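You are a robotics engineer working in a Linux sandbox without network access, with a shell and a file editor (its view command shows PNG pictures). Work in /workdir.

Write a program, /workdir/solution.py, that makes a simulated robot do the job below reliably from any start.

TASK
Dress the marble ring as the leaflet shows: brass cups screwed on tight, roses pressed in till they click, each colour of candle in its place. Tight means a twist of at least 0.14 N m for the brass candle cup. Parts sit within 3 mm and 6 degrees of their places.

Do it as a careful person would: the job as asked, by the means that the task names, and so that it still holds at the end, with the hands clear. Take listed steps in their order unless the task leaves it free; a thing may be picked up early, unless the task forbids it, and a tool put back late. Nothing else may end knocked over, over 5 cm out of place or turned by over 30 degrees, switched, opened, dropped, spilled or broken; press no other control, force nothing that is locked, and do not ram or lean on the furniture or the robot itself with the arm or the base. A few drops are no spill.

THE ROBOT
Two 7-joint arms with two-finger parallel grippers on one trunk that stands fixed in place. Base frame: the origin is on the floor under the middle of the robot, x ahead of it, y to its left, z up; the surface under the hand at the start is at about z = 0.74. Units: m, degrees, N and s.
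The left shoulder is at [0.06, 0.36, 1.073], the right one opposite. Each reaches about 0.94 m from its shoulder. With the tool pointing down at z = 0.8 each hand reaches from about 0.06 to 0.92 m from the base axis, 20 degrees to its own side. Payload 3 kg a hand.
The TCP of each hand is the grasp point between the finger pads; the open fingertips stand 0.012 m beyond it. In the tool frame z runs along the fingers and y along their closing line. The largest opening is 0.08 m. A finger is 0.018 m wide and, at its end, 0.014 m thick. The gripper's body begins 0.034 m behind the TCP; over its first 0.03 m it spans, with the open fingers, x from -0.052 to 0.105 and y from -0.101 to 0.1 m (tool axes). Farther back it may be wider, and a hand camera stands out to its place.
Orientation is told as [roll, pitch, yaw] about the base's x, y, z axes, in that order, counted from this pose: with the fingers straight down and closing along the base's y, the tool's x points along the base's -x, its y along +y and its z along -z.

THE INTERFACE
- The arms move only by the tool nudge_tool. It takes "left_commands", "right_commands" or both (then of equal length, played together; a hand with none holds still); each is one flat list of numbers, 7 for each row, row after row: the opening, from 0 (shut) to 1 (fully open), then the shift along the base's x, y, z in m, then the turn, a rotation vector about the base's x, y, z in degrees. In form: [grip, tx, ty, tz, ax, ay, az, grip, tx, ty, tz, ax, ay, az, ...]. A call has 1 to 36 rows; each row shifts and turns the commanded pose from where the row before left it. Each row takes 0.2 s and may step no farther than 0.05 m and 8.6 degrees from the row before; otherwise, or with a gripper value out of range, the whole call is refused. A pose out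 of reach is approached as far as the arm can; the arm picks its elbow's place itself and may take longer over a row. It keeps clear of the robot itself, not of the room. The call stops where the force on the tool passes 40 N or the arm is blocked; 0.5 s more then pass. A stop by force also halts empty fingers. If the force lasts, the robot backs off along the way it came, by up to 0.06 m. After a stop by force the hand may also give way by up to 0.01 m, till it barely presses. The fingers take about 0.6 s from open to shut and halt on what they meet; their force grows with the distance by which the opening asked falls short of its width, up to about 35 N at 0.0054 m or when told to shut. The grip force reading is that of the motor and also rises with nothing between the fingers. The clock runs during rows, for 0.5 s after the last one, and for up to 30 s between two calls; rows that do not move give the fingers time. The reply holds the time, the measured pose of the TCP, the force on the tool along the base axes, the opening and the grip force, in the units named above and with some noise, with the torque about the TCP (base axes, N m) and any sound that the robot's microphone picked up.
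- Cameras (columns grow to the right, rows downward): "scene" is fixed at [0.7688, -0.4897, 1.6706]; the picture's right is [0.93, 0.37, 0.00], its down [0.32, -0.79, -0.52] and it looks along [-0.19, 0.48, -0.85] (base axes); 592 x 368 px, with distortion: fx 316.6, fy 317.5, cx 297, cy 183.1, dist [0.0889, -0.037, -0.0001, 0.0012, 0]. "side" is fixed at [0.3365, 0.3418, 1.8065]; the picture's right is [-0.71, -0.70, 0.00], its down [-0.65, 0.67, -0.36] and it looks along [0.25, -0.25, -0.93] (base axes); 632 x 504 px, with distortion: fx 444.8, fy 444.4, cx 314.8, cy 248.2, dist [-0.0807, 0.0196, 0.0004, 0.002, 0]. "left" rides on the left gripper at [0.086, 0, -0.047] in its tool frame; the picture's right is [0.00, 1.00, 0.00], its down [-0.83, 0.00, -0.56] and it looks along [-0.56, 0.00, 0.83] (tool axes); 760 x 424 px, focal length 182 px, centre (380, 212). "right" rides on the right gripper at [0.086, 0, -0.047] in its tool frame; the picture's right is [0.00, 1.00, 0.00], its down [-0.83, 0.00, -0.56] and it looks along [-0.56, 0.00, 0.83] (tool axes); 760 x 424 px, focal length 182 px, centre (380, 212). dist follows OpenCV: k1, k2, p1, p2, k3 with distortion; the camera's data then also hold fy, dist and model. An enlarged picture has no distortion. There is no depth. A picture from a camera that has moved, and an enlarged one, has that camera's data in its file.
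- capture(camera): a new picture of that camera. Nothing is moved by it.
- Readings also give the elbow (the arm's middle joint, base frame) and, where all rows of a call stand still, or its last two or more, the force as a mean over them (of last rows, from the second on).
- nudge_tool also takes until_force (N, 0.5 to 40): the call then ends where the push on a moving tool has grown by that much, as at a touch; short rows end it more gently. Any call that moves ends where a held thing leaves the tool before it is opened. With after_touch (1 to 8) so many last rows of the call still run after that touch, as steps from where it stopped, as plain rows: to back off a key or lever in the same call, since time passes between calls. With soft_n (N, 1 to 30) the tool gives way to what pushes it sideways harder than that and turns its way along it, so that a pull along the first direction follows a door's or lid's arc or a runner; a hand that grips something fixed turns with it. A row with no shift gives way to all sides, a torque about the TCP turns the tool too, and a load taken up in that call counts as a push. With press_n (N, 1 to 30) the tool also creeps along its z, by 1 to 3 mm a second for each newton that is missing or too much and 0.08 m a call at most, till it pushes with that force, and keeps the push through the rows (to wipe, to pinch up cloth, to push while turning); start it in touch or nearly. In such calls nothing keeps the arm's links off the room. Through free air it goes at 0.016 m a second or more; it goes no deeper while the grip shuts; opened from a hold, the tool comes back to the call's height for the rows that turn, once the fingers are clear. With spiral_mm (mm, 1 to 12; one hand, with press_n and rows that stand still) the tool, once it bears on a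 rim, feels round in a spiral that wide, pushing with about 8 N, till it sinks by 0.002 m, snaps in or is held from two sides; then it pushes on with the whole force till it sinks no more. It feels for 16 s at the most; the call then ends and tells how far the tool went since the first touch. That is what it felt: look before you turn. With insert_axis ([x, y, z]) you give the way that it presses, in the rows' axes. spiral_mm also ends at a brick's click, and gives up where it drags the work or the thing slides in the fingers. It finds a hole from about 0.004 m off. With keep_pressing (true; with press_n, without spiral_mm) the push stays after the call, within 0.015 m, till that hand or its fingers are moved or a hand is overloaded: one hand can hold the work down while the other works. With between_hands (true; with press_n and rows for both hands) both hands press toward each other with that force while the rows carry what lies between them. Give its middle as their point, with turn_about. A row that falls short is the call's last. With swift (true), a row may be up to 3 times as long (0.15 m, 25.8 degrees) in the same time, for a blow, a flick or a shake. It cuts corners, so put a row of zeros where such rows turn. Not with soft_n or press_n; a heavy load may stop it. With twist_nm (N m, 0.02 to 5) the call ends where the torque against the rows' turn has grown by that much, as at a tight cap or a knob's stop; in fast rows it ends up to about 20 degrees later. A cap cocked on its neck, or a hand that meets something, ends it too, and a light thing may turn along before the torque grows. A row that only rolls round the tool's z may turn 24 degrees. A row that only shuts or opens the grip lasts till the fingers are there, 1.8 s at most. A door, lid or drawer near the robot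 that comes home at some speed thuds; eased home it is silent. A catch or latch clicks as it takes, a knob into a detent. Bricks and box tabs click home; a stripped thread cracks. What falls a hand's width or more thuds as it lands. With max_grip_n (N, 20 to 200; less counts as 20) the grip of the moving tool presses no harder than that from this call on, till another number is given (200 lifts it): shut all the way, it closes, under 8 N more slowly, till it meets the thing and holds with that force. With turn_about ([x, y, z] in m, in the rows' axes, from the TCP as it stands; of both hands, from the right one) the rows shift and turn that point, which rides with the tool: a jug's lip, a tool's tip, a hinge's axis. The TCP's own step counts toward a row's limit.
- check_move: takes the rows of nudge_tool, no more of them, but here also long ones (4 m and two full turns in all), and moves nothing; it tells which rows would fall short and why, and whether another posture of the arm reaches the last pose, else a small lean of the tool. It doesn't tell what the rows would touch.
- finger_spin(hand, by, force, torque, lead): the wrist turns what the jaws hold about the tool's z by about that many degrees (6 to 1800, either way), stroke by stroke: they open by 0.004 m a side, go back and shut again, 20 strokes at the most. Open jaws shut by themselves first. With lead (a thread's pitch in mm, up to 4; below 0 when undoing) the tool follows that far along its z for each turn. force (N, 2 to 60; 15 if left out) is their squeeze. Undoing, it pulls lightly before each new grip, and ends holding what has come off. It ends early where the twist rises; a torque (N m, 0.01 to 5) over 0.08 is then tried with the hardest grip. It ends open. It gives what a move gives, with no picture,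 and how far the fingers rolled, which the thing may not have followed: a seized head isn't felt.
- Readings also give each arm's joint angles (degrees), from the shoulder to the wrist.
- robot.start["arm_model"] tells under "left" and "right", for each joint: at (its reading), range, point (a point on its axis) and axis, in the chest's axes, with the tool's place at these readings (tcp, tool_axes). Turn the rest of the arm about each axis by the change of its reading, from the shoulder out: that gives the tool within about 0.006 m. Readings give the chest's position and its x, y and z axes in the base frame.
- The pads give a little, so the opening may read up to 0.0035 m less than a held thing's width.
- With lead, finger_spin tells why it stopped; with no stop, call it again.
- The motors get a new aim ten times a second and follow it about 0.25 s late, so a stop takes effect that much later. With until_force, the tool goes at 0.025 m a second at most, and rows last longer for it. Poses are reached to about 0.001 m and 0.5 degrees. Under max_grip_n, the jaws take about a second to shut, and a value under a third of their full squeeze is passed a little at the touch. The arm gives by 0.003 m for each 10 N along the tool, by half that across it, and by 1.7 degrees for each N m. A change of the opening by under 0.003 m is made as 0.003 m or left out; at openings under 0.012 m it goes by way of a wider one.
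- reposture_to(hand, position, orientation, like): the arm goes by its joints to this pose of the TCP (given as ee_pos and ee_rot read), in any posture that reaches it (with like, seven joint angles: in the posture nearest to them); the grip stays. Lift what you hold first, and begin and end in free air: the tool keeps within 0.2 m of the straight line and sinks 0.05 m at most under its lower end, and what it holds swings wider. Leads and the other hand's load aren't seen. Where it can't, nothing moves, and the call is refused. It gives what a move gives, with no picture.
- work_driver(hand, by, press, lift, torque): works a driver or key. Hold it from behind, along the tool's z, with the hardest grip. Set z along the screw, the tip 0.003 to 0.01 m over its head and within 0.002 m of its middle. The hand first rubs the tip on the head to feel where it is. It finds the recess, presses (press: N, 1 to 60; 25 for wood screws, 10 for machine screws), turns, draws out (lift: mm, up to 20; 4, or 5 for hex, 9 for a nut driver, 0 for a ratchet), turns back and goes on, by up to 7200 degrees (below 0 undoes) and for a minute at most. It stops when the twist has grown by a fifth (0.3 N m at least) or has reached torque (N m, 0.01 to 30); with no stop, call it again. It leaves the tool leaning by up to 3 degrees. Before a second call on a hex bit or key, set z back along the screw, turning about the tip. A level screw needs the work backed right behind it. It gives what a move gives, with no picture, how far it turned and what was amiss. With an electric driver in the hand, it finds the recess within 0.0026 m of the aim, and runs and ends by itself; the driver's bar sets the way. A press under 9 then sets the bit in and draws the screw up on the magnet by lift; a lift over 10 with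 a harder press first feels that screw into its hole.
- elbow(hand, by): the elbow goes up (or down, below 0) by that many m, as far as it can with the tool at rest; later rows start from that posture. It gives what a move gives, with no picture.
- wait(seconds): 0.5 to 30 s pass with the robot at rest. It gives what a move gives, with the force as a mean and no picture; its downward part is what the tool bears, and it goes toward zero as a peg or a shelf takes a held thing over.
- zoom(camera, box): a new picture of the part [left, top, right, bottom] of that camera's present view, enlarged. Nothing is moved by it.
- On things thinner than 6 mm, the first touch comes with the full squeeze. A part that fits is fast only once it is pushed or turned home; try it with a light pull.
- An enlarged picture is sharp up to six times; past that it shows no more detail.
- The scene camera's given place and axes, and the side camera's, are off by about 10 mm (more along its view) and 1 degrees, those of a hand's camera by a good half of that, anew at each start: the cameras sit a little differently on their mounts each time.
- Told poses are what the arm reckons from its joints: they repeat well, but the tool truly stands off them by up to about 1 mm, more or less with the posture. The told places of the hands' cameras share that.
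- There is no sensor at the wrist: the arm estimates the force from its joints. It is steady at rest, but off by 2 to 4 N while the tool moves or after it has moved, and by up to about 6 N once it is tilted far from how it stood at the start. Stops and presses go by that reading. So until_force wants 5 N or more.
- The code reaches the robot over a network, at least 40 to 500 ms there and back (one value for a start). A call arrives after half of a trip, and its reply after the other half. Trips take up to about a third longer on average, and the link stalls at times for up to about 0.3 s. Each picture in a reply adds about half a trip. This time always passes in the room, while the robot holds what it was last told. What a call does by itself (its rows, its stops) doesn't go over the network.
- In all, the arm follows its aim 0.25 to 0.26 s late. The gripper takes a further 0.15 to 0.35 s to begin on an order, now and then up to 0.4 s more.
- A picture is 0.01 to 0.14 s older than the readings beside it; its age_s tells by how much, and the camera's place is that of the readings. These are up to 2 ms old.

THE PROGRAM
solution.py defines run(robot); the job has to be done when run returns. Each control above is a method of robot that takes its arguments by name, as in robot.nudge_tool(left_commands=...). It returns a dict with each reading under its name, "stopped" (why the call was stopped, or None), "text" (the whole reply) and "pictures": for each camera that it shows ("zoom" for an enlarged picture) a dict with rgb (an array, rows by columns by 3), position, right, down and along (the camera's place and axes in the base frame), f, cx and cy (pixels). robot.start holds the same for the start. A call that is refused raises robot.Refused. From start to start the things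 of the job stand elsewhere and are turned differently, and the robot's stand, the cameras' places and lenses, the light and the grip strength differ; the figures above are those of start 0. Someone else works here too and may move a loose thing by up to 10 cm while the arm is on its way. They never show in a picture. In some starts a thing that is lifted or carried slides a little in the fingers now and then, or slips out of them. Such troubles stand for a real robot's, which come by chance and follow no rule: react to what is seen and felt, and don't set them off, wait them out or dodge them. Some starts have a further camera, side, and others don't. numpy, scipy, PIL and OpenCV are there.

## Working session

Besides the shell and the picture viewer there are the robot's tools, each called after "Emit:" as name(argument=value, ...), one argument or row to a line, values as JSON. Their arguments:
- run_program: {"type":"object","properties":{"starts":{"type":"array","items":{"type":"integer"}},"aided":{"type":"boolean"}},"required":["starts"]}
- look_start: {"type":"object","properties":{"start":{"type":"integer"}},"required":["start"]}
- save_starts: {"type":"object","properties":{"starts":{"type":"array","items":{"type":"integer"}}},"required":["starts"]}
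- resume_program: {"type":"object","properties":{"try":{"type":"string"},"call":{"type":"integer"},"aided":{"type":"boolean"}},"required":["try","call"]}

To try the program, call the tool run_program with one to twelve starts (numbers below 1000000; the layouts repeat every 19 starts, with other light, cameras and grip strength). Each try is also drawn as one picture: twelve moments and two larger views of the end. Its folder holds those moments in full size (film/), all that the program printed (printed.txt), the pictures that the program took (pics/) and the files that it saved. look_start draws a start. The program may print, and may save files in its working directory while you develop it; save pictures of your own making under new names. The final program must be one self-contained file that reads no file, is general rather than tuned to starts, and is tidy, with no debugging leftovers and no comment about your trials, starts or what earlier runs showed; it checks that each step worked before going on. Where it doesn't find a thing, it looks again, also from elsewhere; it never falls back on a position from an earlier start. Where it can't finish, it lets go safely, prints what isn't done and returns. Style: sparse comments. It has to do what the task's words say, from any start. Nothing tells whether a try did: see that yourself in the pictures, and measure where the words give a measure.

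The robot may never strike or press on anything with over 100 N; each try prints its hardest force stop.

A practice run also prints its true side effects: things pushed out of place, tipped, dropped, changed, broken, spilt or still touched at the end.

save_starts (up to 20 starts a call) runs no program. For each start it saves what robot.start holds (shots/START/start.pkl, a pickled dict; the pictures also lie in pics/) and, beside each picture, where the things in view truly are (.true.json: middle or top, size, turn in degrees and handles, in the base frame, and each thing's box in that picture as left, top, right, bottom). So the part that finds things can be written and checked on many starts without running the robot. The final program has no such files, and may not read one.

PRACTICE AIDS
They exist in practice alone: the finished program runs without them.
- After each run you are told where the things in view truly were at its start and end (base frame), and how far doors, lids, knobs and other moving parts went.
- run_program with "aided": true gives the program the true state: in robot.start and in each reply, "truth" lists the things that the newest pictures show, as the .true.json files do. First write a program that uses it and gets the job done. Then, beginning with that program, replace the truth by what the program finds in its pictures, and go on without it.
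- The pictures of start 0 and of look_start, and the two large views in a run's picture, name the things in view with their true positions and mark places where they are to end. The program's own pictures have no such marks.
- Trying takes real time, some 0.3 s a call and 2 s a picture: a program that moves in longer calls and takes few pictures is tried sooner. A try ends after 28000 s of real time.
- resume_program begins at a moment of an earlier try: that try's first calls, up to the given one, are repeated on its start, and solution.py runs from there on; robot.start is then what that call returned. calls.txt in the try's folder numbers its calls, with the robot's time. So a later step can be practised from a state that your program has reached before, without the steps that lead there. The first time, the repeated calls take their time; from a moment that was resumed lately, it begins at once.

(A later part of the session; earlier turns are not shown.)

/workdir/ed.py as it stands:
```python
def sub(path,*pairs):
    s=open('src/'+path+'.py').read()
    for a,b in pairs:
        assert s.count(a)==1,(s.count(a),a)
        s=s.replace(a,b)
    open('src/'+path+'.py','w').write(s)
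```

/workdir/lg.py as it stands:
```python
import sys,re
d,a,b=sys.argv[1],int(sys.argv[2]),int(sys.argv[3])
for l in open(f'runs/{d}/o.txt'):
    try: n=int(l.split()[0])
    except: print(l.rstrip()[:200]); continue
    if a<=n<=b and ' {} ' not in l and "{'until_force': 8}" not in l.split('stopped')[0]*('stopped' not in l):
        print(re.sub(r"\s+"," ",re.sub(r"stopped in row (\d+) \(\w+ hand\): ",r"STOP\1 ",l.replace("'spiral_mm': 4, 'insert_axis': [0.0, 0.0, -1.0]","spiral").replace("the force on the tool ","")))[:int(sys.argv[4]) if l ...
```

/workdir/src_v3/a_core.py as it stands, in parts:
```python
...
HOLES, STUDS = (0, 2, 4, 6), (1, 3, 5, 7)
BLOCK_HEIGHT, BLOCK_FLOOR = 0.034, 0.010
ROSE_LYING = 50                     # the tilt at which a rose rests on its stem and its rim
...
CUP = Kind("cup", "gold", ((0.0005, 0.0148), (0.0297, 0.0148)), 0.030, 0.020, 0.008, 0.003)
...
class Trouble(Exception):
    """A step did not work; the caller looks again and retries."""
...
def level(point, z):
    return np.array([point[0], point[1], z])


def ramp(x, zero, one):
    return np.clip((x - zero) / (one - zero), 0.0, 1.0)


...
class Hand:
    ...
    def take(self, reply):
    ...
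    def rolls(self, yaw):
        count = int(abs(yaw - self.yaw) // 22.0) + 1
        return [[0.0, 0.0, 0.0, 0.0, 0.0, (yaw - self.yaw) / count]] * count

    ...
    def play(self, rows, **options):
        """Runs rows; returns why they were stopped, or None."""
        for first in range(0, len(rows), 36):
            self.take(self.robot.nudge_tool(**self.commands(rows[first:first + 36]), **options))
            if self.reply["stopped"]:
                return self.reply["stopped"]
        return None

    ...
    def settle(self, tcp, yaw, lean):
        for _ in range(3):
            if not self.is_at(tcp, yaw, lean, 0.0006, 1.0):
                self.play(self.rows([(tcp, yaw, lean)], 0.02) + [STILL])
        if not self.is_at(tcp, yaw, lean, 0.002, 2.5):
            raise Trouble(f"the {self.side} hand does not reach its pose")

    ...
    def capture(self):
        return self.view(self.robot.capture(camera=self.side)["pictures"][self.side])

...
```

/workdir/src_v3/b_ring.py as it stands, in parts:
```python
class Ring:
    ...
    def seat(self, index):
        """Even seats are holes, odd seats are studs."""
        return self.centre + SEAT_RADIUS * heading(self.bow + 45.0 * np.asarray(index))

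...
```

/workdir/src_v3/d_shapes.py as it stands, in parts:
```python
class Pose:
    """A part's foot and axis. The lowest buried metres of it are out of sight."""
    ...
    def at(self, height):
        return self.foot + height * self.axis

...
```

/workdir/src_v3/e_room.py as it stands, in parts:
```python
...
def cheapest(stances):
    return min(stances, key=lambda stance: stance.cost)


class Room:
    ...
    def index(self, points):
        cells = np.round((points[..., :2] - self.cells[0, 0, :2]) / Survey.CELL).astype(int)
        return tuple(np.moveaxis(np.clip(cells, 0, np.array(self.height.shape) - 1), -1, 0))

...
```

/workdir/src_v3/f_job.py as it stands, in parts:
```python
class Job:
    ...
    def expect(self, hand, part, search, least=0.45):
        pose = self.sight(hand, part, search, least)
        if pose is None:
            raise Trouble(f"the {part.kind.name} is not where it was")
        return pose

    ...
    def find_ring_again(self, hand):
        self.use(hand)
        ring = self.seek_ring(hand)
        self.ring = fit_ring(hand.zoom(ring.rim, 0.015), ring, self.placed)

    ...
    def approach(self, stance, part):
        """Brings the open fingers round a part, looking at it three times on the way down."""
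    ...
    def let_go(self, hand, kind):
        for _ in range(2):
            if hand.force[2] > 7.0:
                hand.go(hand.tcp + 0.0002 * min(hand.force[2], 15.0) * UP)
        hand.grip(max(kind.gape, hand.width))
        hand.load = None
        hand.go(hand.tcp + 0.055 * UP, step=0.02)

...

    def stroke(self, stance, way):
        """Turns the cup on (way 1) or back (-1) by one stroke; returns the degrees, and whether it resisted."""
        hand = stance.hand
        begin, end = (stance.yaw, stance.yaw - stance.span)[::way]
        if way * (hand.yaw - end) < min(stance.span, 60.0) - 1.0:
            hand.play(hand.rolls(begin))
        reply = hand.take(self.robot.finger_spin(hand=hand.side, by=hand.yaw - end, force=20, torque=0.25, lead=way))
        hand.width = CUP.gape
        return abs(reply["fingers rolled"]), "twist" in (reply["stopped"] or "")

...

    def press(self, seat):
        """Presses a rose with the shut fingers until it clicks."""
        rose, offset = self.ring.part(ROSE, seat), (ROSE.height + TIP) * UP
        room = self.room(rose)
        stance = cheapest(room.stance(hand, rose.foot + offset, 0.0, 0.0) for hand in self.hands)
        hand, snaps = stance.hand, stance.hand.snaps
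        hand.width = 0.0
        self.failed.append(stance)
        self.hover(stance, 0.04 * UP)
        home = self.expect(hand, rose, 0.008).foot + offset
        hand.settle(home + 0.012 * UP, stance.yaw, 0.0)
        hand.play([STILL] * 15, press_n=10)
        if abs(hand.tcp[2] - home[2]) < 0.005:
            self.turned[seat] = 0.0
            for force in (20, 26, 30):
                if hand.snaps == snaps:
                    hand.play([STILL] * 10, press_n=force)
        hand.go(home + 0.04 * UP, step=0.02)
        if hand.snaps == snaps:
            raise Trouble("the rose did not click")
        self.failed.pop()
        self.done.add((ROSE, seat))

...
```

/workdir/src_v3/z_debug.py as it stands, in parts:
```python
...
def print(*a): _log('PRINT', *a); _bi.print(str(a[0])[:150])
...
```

```bash
cd /workdir; python lg.py 025_start103 108 176 190 | grep -v "TRUTH.*\(cake\|cream\)" | tail -32; echo; for d in runs/025_start10[0-2]; do grep -h "finge" $d/o.txt | cut -c1-200 | sed 's/  */ /g' | head -8; done | cut -c1-190
```

```text
118 259 finge l {'by': 150.5, 'torque': 0.2} [644.9, 95.4, 784.8] [0.0, -0.1, -8.3] F [-1.6, -0.1, -1.1] o 0.0459 27.0 the twist at the wrist rose to the torque asked for 
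119 272 finge l {'by': 141.1, 'torque': 0.2} [644.7, 95.3, 785.0] [0.0, -0.1, -17.2] F [0.4, 0.0, 0.1] o 0.0466 1.0 the twist at the wrist rose to the torque asked for 
120 286 finge l {'by': 132.2, 'torque': 0.2} [644.6, 95.3, 785.1] [0.0, -0.1, -33.8] F [-1.0, -1.0, 0.5] o 0.0458 16.0 the twist at the wrist rose to the torque asked for 
125 290 fit cup q 0.82 moved [-0.7, 0.8, 0.0] tilt 0.0 ('err', [0.2, -0.2, -0.2], 0) 
125 290 find_ring_again ([589.7, 40.2, 763.8], np.float64(-179.6)) 
125 290 screw ('DONE', 'rolled', 1108) 
125 290 plan ('right c0.1 [414.0, -98.0, 760.0] yaw -24 lean 0 span 0', 'cup', 1, 'slack 0') 
129 302 hover right c0.1 [414.0, -98.0, 760.0] yaw -24 lean 0 span 0 
130 302 fit cup q 0.98 moved [-0.8, 0.1, 0.0] tilt 0.0 ('err', [-0.6, -1.3, -0.2], 0) 
132 305 fit cup q 1.00 moved [-0.7, -0.0, 0.0] tilt 0.0 ('err', [-1.3, -1.3, -0.2], 0) 
134 308 fit cup q 0.94 moved [0.2, 0.2, 0.0] tilt 0.0 ('err', [-1.2, -1.1, -0.2], 0) 
137 312 pick ([-0.3, 0.0, 20.4], 0.0296) 
139 314 hover right c0.0 [535.0, -15.0, 787.0] yaw 1 lean 0 span 0 
140 314 fit stud q 0.96 moved [-2.6, -0.8, 0.0] tilt 0.0 
140 314 aim (1, [-2.6, -0.8, 0.0]) 
141 314 fit cup held q 0.91 moved [0.6, -1.2, -0.9] tilt 0.8 ('err', [0.8, -0.8, -1.4], 0) 
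143 318 nudge r {'until_force': 6} [532.4, -15.6, 787.4] [-0.1, -0.1, 0.8] F [1.2, 3.6, 0.4] o 0.0296 STOP8 changed by as muc 
144 324 nudge r {'press_n': 8, spiral} [531.6, -16.3, 787.0] [-0.1, -0.2, 0.8] F [1.9, 4.9, -0.2] o 0.0296 STOP5 it sank and bears again, or is held fro ['the right tool went since the first
146 326 insert 1 
151 339 hover left c1.1 [535.0, -15.0, 787.0] yaw 2 lean 0 span 150 
152 339 fit cup q 0.91 moved [-2.0, -1.1, 0.0] tilt 0.0 ('err', [-0.0, -0.4, -0.2], 0) 
154 343 fit cup q 0.99 moved [-0.2, -0.4, 0.0] tilt 0.0 ('err', [-0.2, -0.8, -0.2], 0) 
156 345 fit cup q 0.99 moved [0.4, 0.0, 0.0] tilt 0.0 ('err', [0.1, -0.8, -0.2], 0) 
176 477 TRUTH brass candle cup [0.652, 0.099, 0.779] 0 138.0 
176 477 TRUTH marble ring [0.588, 0.046, 0.756] 0 -93.0 
176 477 finge l {'by': 150.4, 'torque': 0.2} [524.7, -27.7, 789.5] [-0.2, -0.7, -120.7] F [-0.5, -0.9, 0.6] o 0.0458 85.0 it turns too hard, or the strokes slip, at about 0.16 N m 

116 258 finge l {'by': 150.5, 'torque': 0.2} [643.1, 145.9, 785.0] [0.0, -0.4, -27.1] F [-0.1, 0.5, -0.4] o 0.0457 11.0 the twist at the wrist rose to the torque asked for 
117 272 finge l {'by': 123.1, 'torque': 0.2} [643.5, 145.8, 785.1] [0.1, -0.4, -39.2] F [1.0, 0.1, 0.0] o 0.0466 2.0 the twist at the wrist rose to the torque asked for 
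176 447 finge l {'by': 150.5, 'torque': 0.2} [529.6, 32.0, 785.5] [0.0, -0.1, -32.0] F [-0.6, -0.8, 0.6] o 0.0455 22.0 the twist at the wrist rose to the torque asked for 
177 460 finge l {'by': 117.4, 'torque': 0.2} [529.3, 32.4, 785.4] [0.0, -0.1, -37.8] F [0.1, -0.6, -0.3] o 0.0457 2.0 the twist at the wrist rose to the torque asked for 
232 605 finge l {'by': 150.8, 'torque': 0.2} [526.6, 142.3, 785.5] [-0.1, -0.3, -23.6] F [-0.5, -0.3, -1.2] o 0.0455 11.0 the twist at the wrist rose to the torque asked for 
233 618 finge l {'by': 126.2, 'torque': 0.2} [526.8, 142.4, 785.5] [0.0, -0.3, -30.0] F [0.9, -0.4, -0.5] o 0.0457 1.0 the twist at the wrist rose to the torque asked for 
291 794 finge l {'by': 150.4, 'torque': 0.2} [635.6, 29.0, 784.7] [0.0, 0.2, -29.4] F [-0.1, -1.7, 0.3] o 0.0457 11.0 the twist at the wrist rose to the torque asked for 
292 807 finge l {'by': 120.0, 'torque': 0.2} [635.5, 28.6, 784.7] [0.0, 0.3, -36.0] F [0.8, -0.6, -0.9] o 0.0457 2.0 the twist at the wrist rose to the torque asked for 
109 241 finge l {'by': 150.4, 'torque': 0.2} [533.3, -3.9, 784.6] [0.0, 0.1, -6.1] F [-0.6, -1.0, 0.5] o 0.0457 27.0 the twist at the wrist rose to the torque asked for 
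110 254 finge l {'by': 141.5, 'torque': 0.2} [533.4, -3.7, 784.6] [-0.1, 0.1, -15.2] F [-1.9, -1.2, 0.3] o 0.0457 2.0 the twist at the wrist rose to the torque asked for 
111 267 finge l {'by': 132.4, 'torque': 0.2} [533.6, -3.8, 784.7] [0.0, 0.1, -21.9] F [-1.1, -0.7, 1.1] o 0.0457 1.0 the twist at the wrist rose to the torque asked for 
171 413 finge r {'by': 145.7, 'torque': 0.2} [641.2, -115.8, 785.5] [0.0, 0.0, -7.2] F [-0.1, -0.5, 0.2] o 0.0468 70.0 the twist at the wrist rose to the torque asked for 
172 426 finge r {'by': 64.9, 'torque': 0.2} [641.1, -115.8, 785.5] [0.0, -0.1, -15.0] F [-0.3, 0.4, -0.6] o 0.0457 2.0 the twist at the wrist rose to the torque asked for 
174 441 finge r {'by': 145.6, 'torque': 0.2} [640.9, -115.9, 785.6] [0.0, -0.3, 62.4] F [-0.7, -0.9, -0.3] o 0.0468 2.0 the twist at the wrist rose to the torque asked for 
229 582 finge r {'by': 150.7, 'torque': 0.2} [528.5, -114.5, 784.2] [0.0, 0.1, 70.9] F [-0.5, -0.4, 0.4] o 0.0457 27.0 the twist at the wrist rose to the torque asked for 
230 595 finge r {'by': 138.2, 'torque': 0.2} [528.5, -114.1, 784.3] [0.0, 0.0, 66.1] F [0.3, -0.9, -0.5] o 0.0457 1.0 the twist at the wrist rose to the torque asked for 
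119 286 finge l {'by': 125.5, 'torque': 0.2} [644.6, -0.2, 785.5] [0.0, 0.0, -65.9] F [-1.0, 1.9, 0.6] o 0.0459 85.0 the twist at the wrist rose to the torque asked for 
121 302 finge l {'by': 125.2, 'torque': 0.2} [644.8, -1.3, 785.1] [0.0, -0.3, 44.1] F [0.2, 2.1, -1.0] o 0.0465 2.0 the twist at the wrist rose to the torque asked for 
122 316 finge l {'by': 116.0, 'torque': 0.2} [644.9, -1.1, 785.0] [0.0, -0.3, 40.2] F [0.4, 1.4, -1.4] o 0.0459 2.0 the twist at the wrist rose to the torque asked for 
173 459 finge l {'by': 150.7, 'torque': 0.2} [532.6, -1.9, 784.3] [0.0, 0.3, -7.9] F [0.9, 1.4, 1.1] o 0.0459 28.0 the twist at the wrist rose to the torque asked for 
174 473 finge l {'by': 144.4, 'torque': 0.2} [533.0, -2.0, 784.4] [0.0, 0.3, -19.2] F [-0.8, 1.1, 0.3] o 0.0465 2.0 the twist at the wrist rose to the torque asked for 
175 487 finge l {'by': 133.1, 'torque': 0.2} [533.0, -2.2, 784.4] [0.0, 0.2, -26.5] F [-1.7, 0.8, -0.1] o 0.0459 2.0 the twist at the wrist rose to the torque asked for 
240 673 finge l {'by': 115.5, 'torque': 0.2} [533.2, -113.3, 785.0] [0.0, 0.0, -30.2] F [0.0, 1.9, -0.2] o 0.0456 47.0 the twist at the wrist rose to the torque asked for 
241 687 finge l {'by': 104.7, 'torque': 0.2} [532.8, -113.2, 785.1] [0.0, -0.1, -39.7] F [-0.6, 2.3, 0.8] o 0.0456 1.0 the twist at the wrist rose to the torque asked for 
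```

```bash
cd /workdir; sed -n '156,179p' runs/025_start103/calls.txt | tr '\n' ';'; echo; sed -n '98,121p' runs/025_start103/calls.txt | tr '\n' ';'; cp solution.py /tmp/solution_keep.py; cat > solution.py <<'E'
def run(robot):
    print(robot.start['text'][:900])
    r=robot.capture(camera='left')
E
```

```text
156 345.0 s zoom;157 346.3 s nudge_tool;158 354.9 s finger_spin;159 357.0 s nudge_tool;160 365.6 s finger_spin;161 367.9 s nudge_tool;162 376.4 s finger_spin;163 378.6 s nudge_tool;164 387.1 s finger_spin;165 389.2 s nudge_tool;166 398.1 s finger_spin;167 400.2 s nudge_tool;168 408.8 s finger_spin;169 410.9 s nudge_tool;170 419.4 s finger_spin;171 421.5 s nudge_tool;172 432.2 s finger_spin;173 434.3 s nudge_tool;174 455.5 s finger_spin;175 457.8 s nudge_tool;176 477.1 s finger_spin;177 479.0 s nudge_tool;178 483.0 s finger_spin;179 485.2 s finger_spin;
98 162.3 s nudge_tool;99 162.5 s zoom;100 165.9 s nudge_tool;101 166.2 s zoom;102 168.2 s nudge_tool;103 168.4 s zoom;104 177.1 s finger_spin;105 179.2 s nudge_tool;106 187.7 s finger_spin;107 189.8 s nudge_tool;108 198.4 s finger_spin;109 200.5 s nudge_tool;110 209.1 s finger_spin;111 211.2 s nudge_tool;112 220.1 s finger_spin;113 222.2 s nudge_tool;114 230.7 s finger_spin;115 232.9 s nudge_tool;116 241.4 s finger_spin;117 243.5 s nudge_tool;118 258.6 s finger_spin;119 272.0 s finger_spin;120 285.7 s finger_spin;121 286.6 s nudge_tool;
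```

Emit:
resume_program(
  try="025_start103",
  call=174,
  aided=true,
)

```text
start 103: the program ran to its end; ended at 456 s after 1 calls; force stops 0; side effects: none; picture: runs/026_start103/film.png
truly, at the start (base frame, m): red dinner candle middle [0.513, -0.141, 0.776], turned 8.0 degrees; yellow dinner candle middle [0.632, -0.118, 0.796], turned -91.0 degrees; green dinner candle middle [0.63, -0.286, 0.806], turned -91.0 degrees; purple dinner candle middle [0.632, -0.174, 0.816], turned -91.0 degrees; brass candle cup middle [0.414, -0.097, 0.755], turned -38.0 degrees; brass candle cup middle [0.449, 0.242, 0.755], turned 138.0 degrees; brass candle cup middle [0.762, -0.209, 0.755], turned 108.0 degrees; brass candle cup middle [0.442, -0.176, 0.755], turned 106.0 degrees; pink wax rose middle [0.527, 0.36, 0.757], turned 88.0 degrees; pink wax rose middle [0.708, 0.215, 0.757], turned 30.0 degrees; pink wax rose middle [0.457, 0.363, 0.757], turned -34.0 degrees; pink wax rose middle [0.388, 0.113, 0.757], turned 128.0 degrees; marble ring middle [0.584, 0.04, 0.756], turned -90.0 degrees; rose rack middle [0.63, 0.3, 0.75], turned -90.0 degrees; candle block middle [0.631, -0.202, 0.757], turned -91.0 degrees; cream centre candle middle [0.625, -0.46, 0.785], turned -90.0 degrees
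truly, at the end (base frame, m): red dinner candle middle [0.513, -0.141, 0.776], turned 8.0 degrees; yellow dinner candle middle [0.632, -0.118, 0.796], turned -91.0 degrees; green dinner candle middle [0.63, -0.286, 0.806], turned -91.0 degrees; purple dinner candle middle [0.632, -0.174, 0.816], turned -91.0 degrees; brass candle cup middle [0.533, -0.019, 0.779], turned -14.0 degrees; brass candle cup middle [0.643, 0.091, 0.779], turned 141.0 degrees; brass candle cup middle [0.762, -0.209, 0.755], turned 108.0 degrees; brass candle cup middle [0.442, -0.176, 0.755], turned 106.0 degrees; pink wax rose middle [0.527, 0.36, 0.757], turned 88.0 degrees; pink wax rose middle [0.708, 0.215, 0.757], turned 30.0 degrees; pink wax rose middle [0.457, 0.363, 0.757], turned -34.0 degrees; pink wax rose middle [0.388, 0.113, 0.757], turned 128.0 degrees; marble ring middle [0.582, 0.036, 0.756], turned -90.0 degrees; candle block middle [0.631, -0.202, 0.757], turned -91.0 degrees; pink wax cake wedge middle [0.52, -0.565, 0.763], turned 80.0 degrees; rose rack middle [0.63, 0.3, 0.75], turned -90.0 degrees
time_s: 455.5
left_ee_pos: [0.5352, -0.0189, 0.7867]
left_ee_rot: [-0.6, 0.6, -160.1]
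left_ft_force: [-0.2, -0.1, 0.8]
left_mean force: [-1.19, -0.06, 0.63]
left_torque: [-0.03, 0.09, 0.08]
left_opening: 0.0458
left_grasp_force: 0.0
left_joint angles: [6.4, 42.2, 32.5, 111.1, -37.7, 37.8, -97.0]
left_elbow: [0.3171, 0.2861, 1.2601]
right_ee_pos: [0.4195, -0.5991, 1.0599]
right_ee_rot: [0.0, -0.2, 0.3]
right_ft_force: [0.2, 2.9, 1.1]
right_mean force: [0.16, 2.89, 1.05]
right_torque: [-0.48, -0.05, -0.07]
right_opening: 0.0466
right_grasp_force: 0.0
right_joint angles: [-138.0, 52.2, 115.9, 137.4, -46.8, 77.2, 3.1]
right_elbow: [-0.0589, -0.5672, 1.2949]
chest position: [0.0001, 0.0, 1.0728]
chest axes: [[1.0, 0.0, 0.0], [0.0, 1.0, 0.0], [0.0, 0.0, 1.0]]
fingers rolled: 150.0
strokes: 4
```

```bash
cd /workdir; cat > solution.py <<'E'
import numpy as np
def show(robot,r,tag):
    t=robot.capture(camera='left')['truth']
    c=min((x for x in t if 'cup' in x['name']),key=lambda x:np.hypot(x['centre'][0]-0.533,x['centre'][1]+0.017))
    g=[x for x in t if 'ring' in x['name']]
    print(tag,r['time_s'],r['left_ee_pos'],r['left_ee_rot'],'T',r['left_torque'],'o',r['left_opening'],r.get('fingers rolled'),r.get('strokes'),r['stopped'],'| cup',c['centre'],c['yaw'],'ring',g and (g[0]['centre'],g[0]['yaw']))
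    return c
def run(robot):
    print(show(robot,robot.start,'start'))
    for k,(by,tq) in enumerate([(40,0.17),(40,0.17),(20,0.17),(20,0.2),(20,0.25)]):
        r=robot.finger_spin(hand='left',by=by,force=20,torque=tq,lead=1)
        show(robot,r,(by,tq))
E
```

```text
(no output)
```

Emit:
resume_program(
  try="025_start103",
  call=173,
  aided=true,
)

```text
start 103: the program ran to its end; ended at 494 s after 11 calls; force stops 0; side effects: none; picture: runs/027_start103/film.png
truly, at the start (base frame, m): red dinner candle middle [0.513, -0.141, 0.776], turned 8.0 degrees; yellow dinner candle middle [0.632, -0.118, 0.796], turned -91.0 degrees; green dinner candle middle [0.63, -0.286, 0.806], turned -91.0 degrees; purple dinner candle middle [0.632, -0.174, 0.816], turned -91.0 degrees; brass candle cup middle [0.414, -0.097, 0.755], turned -38.0 degrees; brass candle cup middle [0.449, 0.242, 0.755], turned 138.0 degrees; brass candle cup middle [0.762, -0.209, 0.755], turned 108.0 degrees; brass candle cup middle [0.442, -0.176, 0.755], turned 106.0 degrees; pink wax rose middle [0.527, 0.36, 0.757], turned 88.0 degrees; pink wax rose middle [0.708, 0.215, 0.757], turned 30.0 degrees; pink wax rose middle [0.457, 0.363, 0.757], turned -34.0 degrees; pink wax rose middle [0.388, 0.113, 0.757], turned 128.0 degrees; marble ring middle [0.584, 0.04, 0.756], turned -90.0 degrees; rose rack middle [0.63, 0.3, 0.75], turned -90.0 degrees; candle block middle [0.631, -0.202, 0.757], turned -91.0 degrees; cream centre candle middle [0.625, -0.46, 0.785], turned -90.0 degrees
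truly, at the end (base frame, m): red dinner candle middle [0.513, -0.141, 0.776], turned 8.0 degrees; yellow dinner candle middle [0.632, -0.118, 0.796], turned -91.0 degrees; green dinner candle middle [0.63, -0.286, 0.806], turned -91.0 degrees; purple dinner candle middle [0.632, -0.174, 0.816], turned -91.0 degrees; brass candle cup middle [0.533, -0.019, 0.779], turned -13.0 degrees; brass candle cup middle [0.643, 0.092, 0.779], turned 141.0 degrees; brass candle cup middle [0.762, -0.209, 0.755], turned 108.0 degrees; brass candle cup middle [0.442, -0.176, 0.755], turned 106.0 degrees; pink wax rose middle [0.527, 0.36, 0.757], turned 88.0 degrees; pink wax rose middle [0.708, 0.215, 0.757], turned 30.0 degrees; pink wax rose middle [0.457, 0.363, 0.757], turned -34.0 degrees; pink wax rose middle [0.388, 0.113, 0.757], turned 128.0 degrees; marble ring middle [0.581, 0.037, 0.756], turned -90.0 degrees; candle block middle [0.631, -0.202, 0.757], turned -91.0 degrees; pink wax cake wedge middle [0.52, -0.565, 0.763], turned 80.0 degrees; rose rack middle [0.63, 0.3, 0.75], turned -90.0 degrees
start 434.3 [0.5296, -0.0208, 0.7863] [0.5, -0.5, 2.2] T [0.16, 0.0, 0.11] o 0.0458 None None None | cup [0.533, -0.017, 0.779] -14.0 ring ([0.582, 0.038, 0.756], -90.0)
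{'name': 'brass candle cup', 'centre': [0.533, -0.017, 0.779], 'size': [0.03, 0.03, 0.03], 'yaw': -14.0, 'tilt': 0, 'foot_top_z': [0.764, 0.794]}
(40, 0.17) 447.8 [0.5293, -0.0175, 0.7862] [0.2, -0.4, -8.6] T [0.16, -0.06, 0.08] o 0.0458 1.0 2 the twist at the wrist rose to the torque asked for | cup [0.533, -0.019, 0.779] -13.0 ring ([0.582, 0.037, 0.756], -90.0)
(40, 0.17) 461.0 [0.5291, -0.0174, 0.7863] [0.0, -0.4, -14.1] T [-0.07, -0.1, 0.15] o 0.0458 0.0 2 the twist at the wrist rose to the torque asked for | cup [0.533, -0.019, 0.779] -10.0 ring ([0.582, 0.037, 0.756], -90.0)
(20, 0.17) 474.2 [0.5289, -0.0171, 0.7864] [0.1, -0.4, -18.4] T [-0.13, -0.21, 0.1] o 0.0466 2.0 2 the twist at the wrist rose to the torque asked for | cup [0.533, -0.019, 0.779] -10.0 ring ([0.582, 0.037, 0.756], -90.0)
(20, 0.2) 487.4 [0.5288, -0.0168, 0.7866] [0.0, -0.4, -20.7] T [-0.02, -0.13, 0.05] o 0.0458 1.0 2 the twist at the wrist rose to the torque asked for | cup [0.533, -0.019, 0.779] -13.0 ring ([0.581, 0.037, 0.756], -90.0)
(20, 0.25) 493.9 [0.5298, -0.0158, 0.7875] [0.0, -0.3, -40.5] T [-0.05, -0.13, 0.0] o 0.0458 20.0 1 None | cup [0.533, -0.019, 0.779] -13.0 ring ([0.581, 0.037, 0.756], -90.0)
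```

```bash
cd /workdir; cat > solution.py <<'E'
import numpy as np
def show(robot,r,tag):
    t=robot.capture(camera='left')['truth']
    c=min((x for x in t if 'cup' in x['name']),key=lambda x:np.hypot(x['centre'][0]-0.533,x['centre'][1]+0.017))
    print(tag,round(r['time_s']),(np.array(r['left_ee_pos'])*1000).round(1).tolist(),r['left_ee_rot'],r['left_ft_force'],r.get('fingers rolled',''),r.get('strokes',''),(r['stopped'] or '')[:60],'|',c['centre'],c['yaw'])
def back(robot,r):
    d=(2-r['left_ee_rot'][2]); n=int(abs(d)//22)+1
    return robot.nudge_tool(left_commands=[0.0466/0.08,0,0,0,0,0,d/n]*n)
def run(robot):
    show(robot,robot.start,'start')
    for k in range(8):
        r=robot.finger_spin(hand='left',by=150,force=20,torque=0.2,lead=1); show(robot,r,'spin')
        r=back(robot,r); show(robot,r,'back')
E
```

```text
(no output)
```

Emit:
resume_program(
  try="025_start103",
  call=157,
  aided=true,
)

```text
start 103: the program ran to its end; ended at 443 s after 33 calls; force stops 0; side effects: none; picture: runs/028_start103/film.png
truly, at the start (base frame, m): red dinner candle middle [0.513, -0.141, 0.776], turned 8.0 degrees; yellow dinner candle middle [0.632, -0.118, 0.796], turned -91.0 degrees; green dinner candle middle [0.63, -0.286, 0.806], turned -91.0 degrees; purple dinner candle middle [0.632, -0.174, 0.816], turned -91.0 degrees; brass candle cup middle [0.414, -0.097, 0.755], turned -38.0 degrees; brass candle cup middle [0.449, 0.242, 0.755], turned 138.0 degrees; brass candle cup middle [0.762, -0.209, 0.755], turned 108.0 degrees; brass candle cup middle [0.442, -0.176, 0.755], turned 106.0 degrees; pink wax rose middle [0.527, 0.36, 0.757], turned 88.0 degrees; pink wax rose middle [0.708, 0.215, 0.757], turned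 30.0 degrees; pink wax rose middle [0.457, 0.363, 0.757], turned -34.0 degrees; pink wax rose middle [0.388, 0.113, 0.757], turned 128.0 degrees; marble ring middle [0.584, 0.04, 0.756], turned -90.0 degrees; rose rack middle [0.63, 0.3, 0.75], turned -90.0 degrees; candle block middle [0.631, -0.202, 0.757], turned -91.0 degrees; cream centre candle middle [0.625, -0.46, 0.785], turned -90.0 degrees
truly, at the end (base frame, m): red dinner candle middle [0.513, -0.141, 0.776], turned 8.0 degrees; yellow dinner candle middle [0.632, -0.118, 0.796], turned -91.0 degrees; green dinner candle middle [0.63, -0.286, 0.806], turned -91.0 degrees; purple dinner candle middle [0.632, -0.174, 0.816], turned -91.0 degrees; brass candle cup middle [0.532, -0.016, 0.779], turned -5.0 degrees; brass candle cup middle [0.643, 0.094, 0.779], turned 141.0 degrees; brass candle cup middle [0.762, -0.209, 0.755], turned 108.0 degrees; brass candle cup middle [0.442, -0.176, 0.755], turned 106.0 degrees; pink wax rose middle [0.527, 0.36, 0.757], turned 88.0 degrees; pink wax rose middle [0.708, 0.215, 0.757], turned 30.0 degrees; pink wax rose middle [0.457, 0.363, 0.757], turned -34.0 degrees; pink wax rose middle [0.388, 0.113, 0.757], turned 128.0 degrees; marble ring middle [0.581, 0.039, 0.756], turned -90.0 degrees; candle block middle [0.631, -0.202, 0.757], turned -91.0 degrees; pink wax cake wedge middle [0.52, -0.565, 0.763], turned 80.0 degrees; rose rack middle [0.63, 0.3, 0.75], turned -90.0 degrees
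start 346 [533.4, -16.5, 786.9] [-0.2, -0.3, 1.3] [-0.6, 0.5, 0.8]    | [0.533, -0.016, 0.782] -13.0
spin 355 [533.3, -16.4, 786.4] [0.3, -0.1, -148.5] [-1.3, 0.0, -0.6] 150.0 2  | [0.533, -0.016, 0.782] -163.0
back 358 [533.8, -15.8, 786.9] [0.2, -0.2, 2.2] [-0.9, 0.7, -1.2]    | [0.533, -0.016, 0.782] -163.0
spin 367 [533.3, -16.2, 786.5] [-0.3, 0.5, -147.9] [1.8, 0.0, 0.1] 150.0 2  | [0.533, -0.016, 0.781] 47.0
back 369 [533.6, -16.4, 786.6] [-0.3, 0.4, 2.4] [-0.6, 1.2, 0.1]    | [0.533, -0.016, 0.781] 47.0
spin 378 [533.2, -16.4, 786.0] [0.0, -0.4, -148.2] [-1.8, 0.2, 0.2] 150.0 2  | [0.533, -0.016, 0.781] -103.0
back 380 [533.7, -16.1, 786.2] [0.0, -0.4, 2.5] [0.1, 0.4, 0.6]    | [0.533, -0.016, 0.781] -103.0
spin 389 [532.6, -16.7, 785.6] [0.1, 0.8, -148.0] [-1.2, -1.8, 0.0] 150.0 2  | [0.533, -0.016, 0.78] 107.0
back 392 [532.5, -15.9, 786.2] [0.0, 0.5, 2.4] [0.7, -0.9, -0.7]    | [0.533, -0.016, 0.78] 107.0
spin 401 [533.8, -15.5, 786.5] [-0.3, -0.5, -148.0] [-1.6, 0.3, 0.6] 150.0 2  | [0.532, -0.016, 0.78] -43.0
back 403 [534.0, -15.0, 786.6] [-0.3, -0.5, 2.6] [-0.4, 1.3, -0.5]    | [0.532, -0.016, 0.78] -43.0
spin 412 [531.8, -16.1, 785.9] [0.3, 0.2, -147.8] [-0.1, -0.4, 0.5] 150.0 2  | [0.532, -0.016, 0.78] 168.0
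back 414 [532.0, -16.6, 785.6] [0.4, 0.2, 2.4] [-0.5, 0.5, 1.4]    | [0.532, -0.016, 0.78] 168.0
spin 423 [533.5, -15.6, 785.3] [-0.8, 0.0, -148.2] [-0.7, 0.0, -1.2] 150.0 2  | [0.532, -0.016, 0.779] 18.0
back 426 [533.4, -15.1, 785.8] [-0.6, 0.1, 2.4] [-1.2, 0.8, -0.6]    | [0.532, -0.016, 0.779] 18.0
spin 441 [533.7, -15.7, 786.2] [-0.1, 0.3, -5.2] [-0.9, -1.5, -0.7] 27.0 2 the twist at the wrist rose to the torque asked for | [0.532, -0.016, 0.779] -5.0
back 442 [533.8, -15.6, 786.1] [-0.1, 0.3, 2.0] [-0.9, -0.3, -1.4]    | [0.532, -0.016, 0.779] -5.0
```

```bash
cd /workdir; cat > solution.py <<'E'
import numpy as np
def show(robot,r,tag):
    t=robot.capture(camera='left')['truth']
    c=min((x for x in t if 'cup' in x['name']),key=lambda x:np.hypot(x['centre'][0]-0.533,x['centre'][1]+0.017))
    print(tag,round(r['time_s']),r.get('fingers rolled',''),r.get('strokes',''),(r['stopped'] or '')[:70],'|',c['centre'],c['yaw'])
    return np.array(c['centre'])
def back(robot,r,c,yaw=2):
    d=(yaw-r['left_ee_rot'][2]); n=int(abs(d)//22)+1
    r=robot.nudge_tool(left_commands=[0.0466/0.08,0,0,0,0,0,d/n]*n)
    s=np.array([c[0],c[1],0.785])-r['left_ee_pos']
    return robot.nudge_tool(left_commands=[0.0466/0.08,*s,-r['left_ee_rot'][0],-r['left_ee_rot'][1],0, 0.0466/0.08,0,0,0,0,0,0])
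def run(robot):
    r=robot.start; c=show(robot,r,'start')
    for f,tq in ((20,0.2),(20,0.25),(60,0.2),(60,0.25),(12,0.2),(20,0.2)):
        r=back(robot,r,c)
        r=robot.finger_spin(hand='left',by=150,force=f,torque=tq,lead=1); c=show(robot,r,('ON',f,tq))
        for back_tq in (0.14,0.17,0.2,0.3):
            r=back(robot,r,c,-60)
            r=robot.finger_spin(hand='left',by=-40,force=60,torque=back_tq,lead=-1); c=show(robot,r,('   off',back_tq))
            if not r['stopped']: break
        r=robot.nudge_tool(left_commands=[0.0466/0.08,0,0,0,0,0,0])
E
```

```text
(no output)
```

Emit:
resume_program(
  try="028_start103",
  call=185,
  aided=true,
)

```text
start 103: the program ran to its end; ended at 776 s after 103 calls; force stops 0; side effects: none; picture: runs/029_start103/film.png
truly, at the start (base frame, m): red dinner candle middle [0.513, -0.141, 0.776], turned 8.0 degrees; yellow dinner candle middle [0.632, -0.118, 0.796], turned -91.0 degrees; green dinner candle middle [0.63, -0.286, 0.806], turned -91.0 degrees; purple dinner candle middle [0.632, -0.174, 0.816], turned -91.0 degrees; brass candle cup middle [0.414, -0.097, 0.755], turned -38.0 degrees; brass candle cup middle [0.449, 0.242, 0.755], turned 138.0 degrees; brass candle cup middle [0.762, -0.209, 0.755], turned 108.0 degrees; brass candle cup middle [0.442, -0.176, 0.755], turned 106.0 degrees; pink wax rose middle [0.527, 0.36, 0.757], turned 88.0 degrees; pink wax rose middle [0.708, 0.215, 0.757], turned 30.0 degrees; pink wax rose middle [0.457, 0.363, 0.757], turned -34.0 degrees; pink wax rose middle [0.388, 0.113, 0.757], turned 128.0 degrees; marble ring middle [0.584, 0.04, 0.756], turned -90.0 degrees; rose rack middle [0.63, 0.3, 0.75], turned -90.0 degrees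; candle block middle [0.631, -0.202, 0.757], turned -91.0 degrees; cream centre candle middle [0.625, -0.46, 0.785], turned -90.0 degrees
truly, at the end (base frame, m): red dinner candle middle [0.513, -0.141, 0.776], turned 8.0 degrees; yellow dinner candle middle [0.632, -0.118, 0.796], turned -91.0 degrees; green dinner candle middle [0.63, -0.286, 0.806], turned -91.0 degrees; purple dinner candle middle [0.632, -0.174, 0.816], turned -91.0 degrees; brass candle cup middle [0.531, -0.017, 0.779], turned 40.0 degrees; brass candle cup middle [0.641, 0.093, 0.779], turned 141.0 degrees; brass candle cup middle [0.762, -0.209, 0.755], turned 108.0 degrees; brass candle cup middle [0.442, -0.176, 0.755], turned 106.0 degrees; pink wax rose middle [0.527, 0.36, 0.757], turned 88.0 degrees; pink wax rose middle [0.708, 0.215, 0.757], turned 30.0 degrees; pink wax rose middle [0.457, 0.363, 0.757], turned -34.0 degrees; pink wax rose middle [0.388, 0.113, 0.757], turned 128.0 degrees; marble ring middle [0.58, 0.038, 0.756], turned -90.0 degrees; candle block middle [0.631, -0.202, 0.757], turned -91.0 degrees; pink wax cake wedge middle [0.52, -0.565, 0.763], turned 80.0 degrees; rose rack middle [0.63, 0.3, 0.75], turned -90.0 degrees
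start 426    | [0.532, -0.016, 0.779] 18.0
('ON', 20, 0.2) 442 12.0 2 the twist at the wrist rose to the torque asked for | [0.532, -0.016, 0.779] -4.0
('   off', 0.14) 456 0.0 2 the twist at the wrist rose to the torque asked for | [0.532, -0.017, 0.779] -1.0
('   off', 0.17) 465 -40.0 1  | [0.532, -0.017, 0.779] 38.0
('ON', 20, 0.25) 484 42.0 2 the twist at the wrist rose to the torque asked for | [0.532, -0.017, 0.779] -12.0
('   off', 0.14) 500 -1.0 2 the twist at the wrist rose to the torque asked for | [0.532, -0.017, 0.779] -9.0
('   off', 0.17) 514 -1.0 2 the twist at the wrist rose to the torque asked for | [0.532, -0.017, 0.779] -5.0
('   off', 0.2) 523 -40.0 1  | [0.531, -0.017, 0.779] 35.0
('ON', 60, 0.2) 542 32.0 2 the twist at the wrist rose to the torque asked for | [0.531, -0.017, 0.779] -7.0
('   off', 0.14) 557 0.0 2 the twist at the wrist rose to the torque asked for | [0.531, -0.017, 0.779] -5.0
('   off', 0.17) 572 -2.0 2 the twist at the wrist rose to the torque asked for | [0.531, -0.017, 0.779] -1.0
('   off', 0.2) 580 -40.0 1  | [0.531, -0.017, 0.779] 39.0
('ON', 60, 0.25) 599 41.0 2 the twist at the wrist rose to the torque asked for | [0.531, -0.017, 0.779] -12.0
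('   off', 0.14) 614 0.0 2 the twist at the wrist rose to the torque asked for | [0.531, -0.017, 0.779] -11.0
('   off', 0.17) 629 -2.0 2 the twist at the wrist rose to the torque asked for | [0.531, -0.017, 0.779] -8.0
('   off', 0.2) 644 -2.0 2 the twist at the wrist rose to the torque asked for | [0.531, -0.017, 0.779] -4.0
('   off', 0.3) 653 -40.0 1  | [0.531, -0.017, 0.779] 36.0
('ON', 12, 0.2) 671 31.0 2 the twist at the wrist rose to the torque asked for | [0.531, -0.017, 0.779] -9.0
('   off', 0.14) 686 0.0 2 the twist at the wrist rose to the torque asked for | [0.531, -0.017, 0.779] -8.0
('   off', 0.17) 701 -2.0 2 the twist at the wrist rose to the torque asked for | [0.531, -0.017, 0.779] -6.0
('   off', 0.2) 718 -40.0 2  | [0.531, -0.017, 0.779] 36.0
('ON', 20, 0.2) 735 32.0 2 the twist at the wrist rose to the torque asked for | [0.531, -0.017, 0.779] -7.0
('   off', 0.14) 750 0.0 2 the twist at the wrist rose to the torque asked for | [0.531, -0.017, 0.779] -6.0
('   off', 0.17) 765 -1.0 2 the twist at the wrist rose to the torque asked for | [0.531, -0.017, 0.779] -1.0
('   off', 0.2) 774 -40.0 1  | [0.531, -0.017, 0.779] 40.0
```

```bash
cd /workdir; cat > /tmp/e.py <<'E'
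exec(open('ed.py').read())
s=open('src/f_job.py').read()
a,b=s.index("    def stroke("),s.index("    def press(")
s=s[:a]+'''    def cup_over(self, point, seat):
        """The cup of a seat, as high as it should stand on its thread by now."""
        rise = CUP.rest * ramp(self.turned.get(seat, 0.0), THREAD, 0.0)
        return Pose(CUP, level(point, self.ring.centre[2] + rise))

    def stroke(self, stance, seat, way, torque):
        """Centres the hand on a cup and turns it on (way 1) or back (-1); returns whether it resisted."""
        hand = stance.hand
        begin, end = (stance.yaw, stance.yaw - stance.span)[::way]
        hand.play(hand.rolls(begin))
        hand.settle(self.expect(hand, self.cup_over(hand.tcp, seat), 0.006, 0.3).at(CUP.grip), begin, 0.0)
        reply = hand.take(self.robot.finger_spin(hand=hand.side, by=begin - end, force=40, torque=torque, lead=way))
        rolled, why = abs(reply["fingers rolled"]), reply["stopped"] or ""
        if "hold nothing" in why:
            raise Trouble("the fingers missed the cup")
        self.turned[seat] += way * max(rolled, 15.0)
        return "too hard" in why or ("twist" in why and rolled < 25.0)

    def screw(self, seat):
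        """Turns a cup until it resists twice in a row. One that binds early or spins freely is taken off again."""
        cup = self.cup_over(self.ring.seat(seat), seat)
        room = self.room(cup)
        stance = cheapest(room.stance(hand, cup.at(CUP.grip), 0.0, CUP.gape, turning=True) for hand in self.hands)
        self.approach(stance, cup)
        self.failed.pop()
        self.turned.setdefault(seat, 0.0)
        firm = 0
        while firm < 2 and self.turned[seat] < 1.7 * THREAD:
            slipping = self.turned[seat] > 1.2 * THREAD
            firm = firm + 1 if self.stroke(stance, seat, 1, 0.18 if slipping else 0.23) else 0
        if firm < 2 or self.turned[seat] < 0.55 * THREAD:
            self.turned[seat] = min(self.turned[seat], THREAD)
            while self.turned[seat] > -90.0:
                if self.stroke(stance, seat, -1, 0.3):
                    raise Trouble("the cup is stuck on its stud")
            del self.turned[seat]
        self.let_go(stance.hand, CUP)
        if seat not in self.turned:
            raise Trouble("the cup does not screw home")
        self.done.add((CUP, seat))
        self.find_ring_again(stance.hand)

'''+s[b:]
open('src/f_job.py','w').write(s)
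sub('a_core',("BLOCK_HEIGHT, BLOCK_FLOOR","THREAD = 1080.0                     # degrees from setting a cup on to its being tight\nBLOCK_HEIGHT, BLOCK_FLOOR"))
E
python /tmp/e.py; sh mk.sh z_debug.py; python sm.py 025 100 107 109 110 | cut -c1-180 | grep -v "NOTE any" | head -40; python lg.py 025_start110 1 999 200 | grep -B9 "was lost over" | head -14; grep -h "passed its limit" runs/025_start1{05,10}/o.txt | cut -c1-150
```

```text
1590 solution.py
== runs/025_start100 done 12 rolled [1073, 1083, 1074, 1073]
408  966    nudge l {} [409.5, 177.8, 832.8] [-0.2, 0.1, -2.6] F [0.1, -1.1, 0.1] o 0.0  stopped in row 3 (left hand): the held thing left the tool; the comman 
408  966 hover TROUBLE the left hand was stopped on its way: stopped in row 3 (left hand): the held thing left the tool; the commanded pose is now the measured one
408  966 insert TROUBLE the left hand was stopped on its way: stopped in row 3 (left hand): the held thing left the tool; the commanded pose is now the measured one
408  966 PRINT Setback: the left hand was stopped on its way: stopped in row 3 (left hand): the held thing left the tool; the commanded pose is now the measured one.
584 1244 fit red candle held q 0.64 moved [-0.2, -0.1, -10.3] tilt 2.7 ('err', [0.5, 0.5, 4.0], 0)
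594 1261 PRINT The ring is dressed.
== runs/025_start107 done 12 rolled [1083, 1147, 1073, 1099]
239  616 TRUTH brass candle cup [0.65, 0.367, 0.755] 0 0.0
240  616 PRINT Setback: the cup is not where it was.
298  708 fit cup held q 0.91 moved [2.7, -0.2, -1.4] tilt 4.1 ('err', [1.9, -0.7, -2.6], 1)
590 1201 PRINT The ring is dressed.
== runs/025_start109 done 12 rolled [1073, 1073, 1075, 1088]
400  956 TRUTH pink wax rose [0.6, 0.181, 0.757] 180 158.0
401  956 PRINT Setback: the rose is not where it was.
497 1122 set_down ([452.0, 20.0, 755.0], 105)
524 1156 set_down ([445.0, 20.0, 756.0], 50)
674 1346 PRINT The ring is dressed.
== runs/025_start110 done 12 rolled [1078, 1076, 1085, 1064]
299  846 TRUTH pink wax rose [0.598, 0.183, 0.752] 50 -73.0
300  846 PRINT Setback: the rose is not where it was.
460 1114 PRINT Setback: the rose was lost over the ring.
468 1128 set_down ([440.0, -0.0, 757.0], 50)
649 1427 PRINT The ring is dressed.
442 1082 plan ('right c3.8 [603.0, 176.0, 761.0] yaw 125 lean 0 span 0', 'rose', 2, 'slack 0') 
445 1094 hover right c3.8 [603.0, 176.0, 761.0] yaw 125 lean 0 span 0 
446 1094 fit rose q 0.91 moved [-0.2, 0.9, 0.0] tilt 48.8 ('err', [0.4, -0.3, -1.5], 50) 
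448 1098 fit rose q 0.94 moved [-0.5, 1.1, 0.0] tilt 48.8 ('err', [-0.1, 0.8, -1.5], 50) 
450 1100 fit rose q 0.70 moved [0.4, -0.8, 0.0] tilt 48.8 ('err', [0.3, 0.1, -1.5], 50) 
455 1108 pick ([-21.0, 0.0, 21.2], 0.0294) 
457 1111 hover right c12.6 [685.0, -34.0, 780.0] yaw 158 lean 49 span 0 
458 1111 aim (2, [1.5, -0.3, 0.0]) 
459 1111 fit rose held q 0.82 moved [0.2, 0.2, 1.8] tilt 0.4 ('err', [1.3, 0.3, 0.3], 3) 
460 1114 insert TROUBLE the rose was lost over the ring 
460 1114 PRINT Setback: the rose was lost over the ring. 
355  844    nudge r {'press_n': 20} [593.3, -192.1, 799.2] [-0.1, -0.1, 2.6] F [0.7, -2.2, -1.8] o 0.0056  stopped in row 3 (right hand): the force on
460 1114    nudge r {} [681.8, -33.3, 803.7] [-0.2, 48.8, 157.7] F [-0.1, -3.1, -0.1] o 0.0294  stopped in row 3 (right hand): the force on the tool p
```

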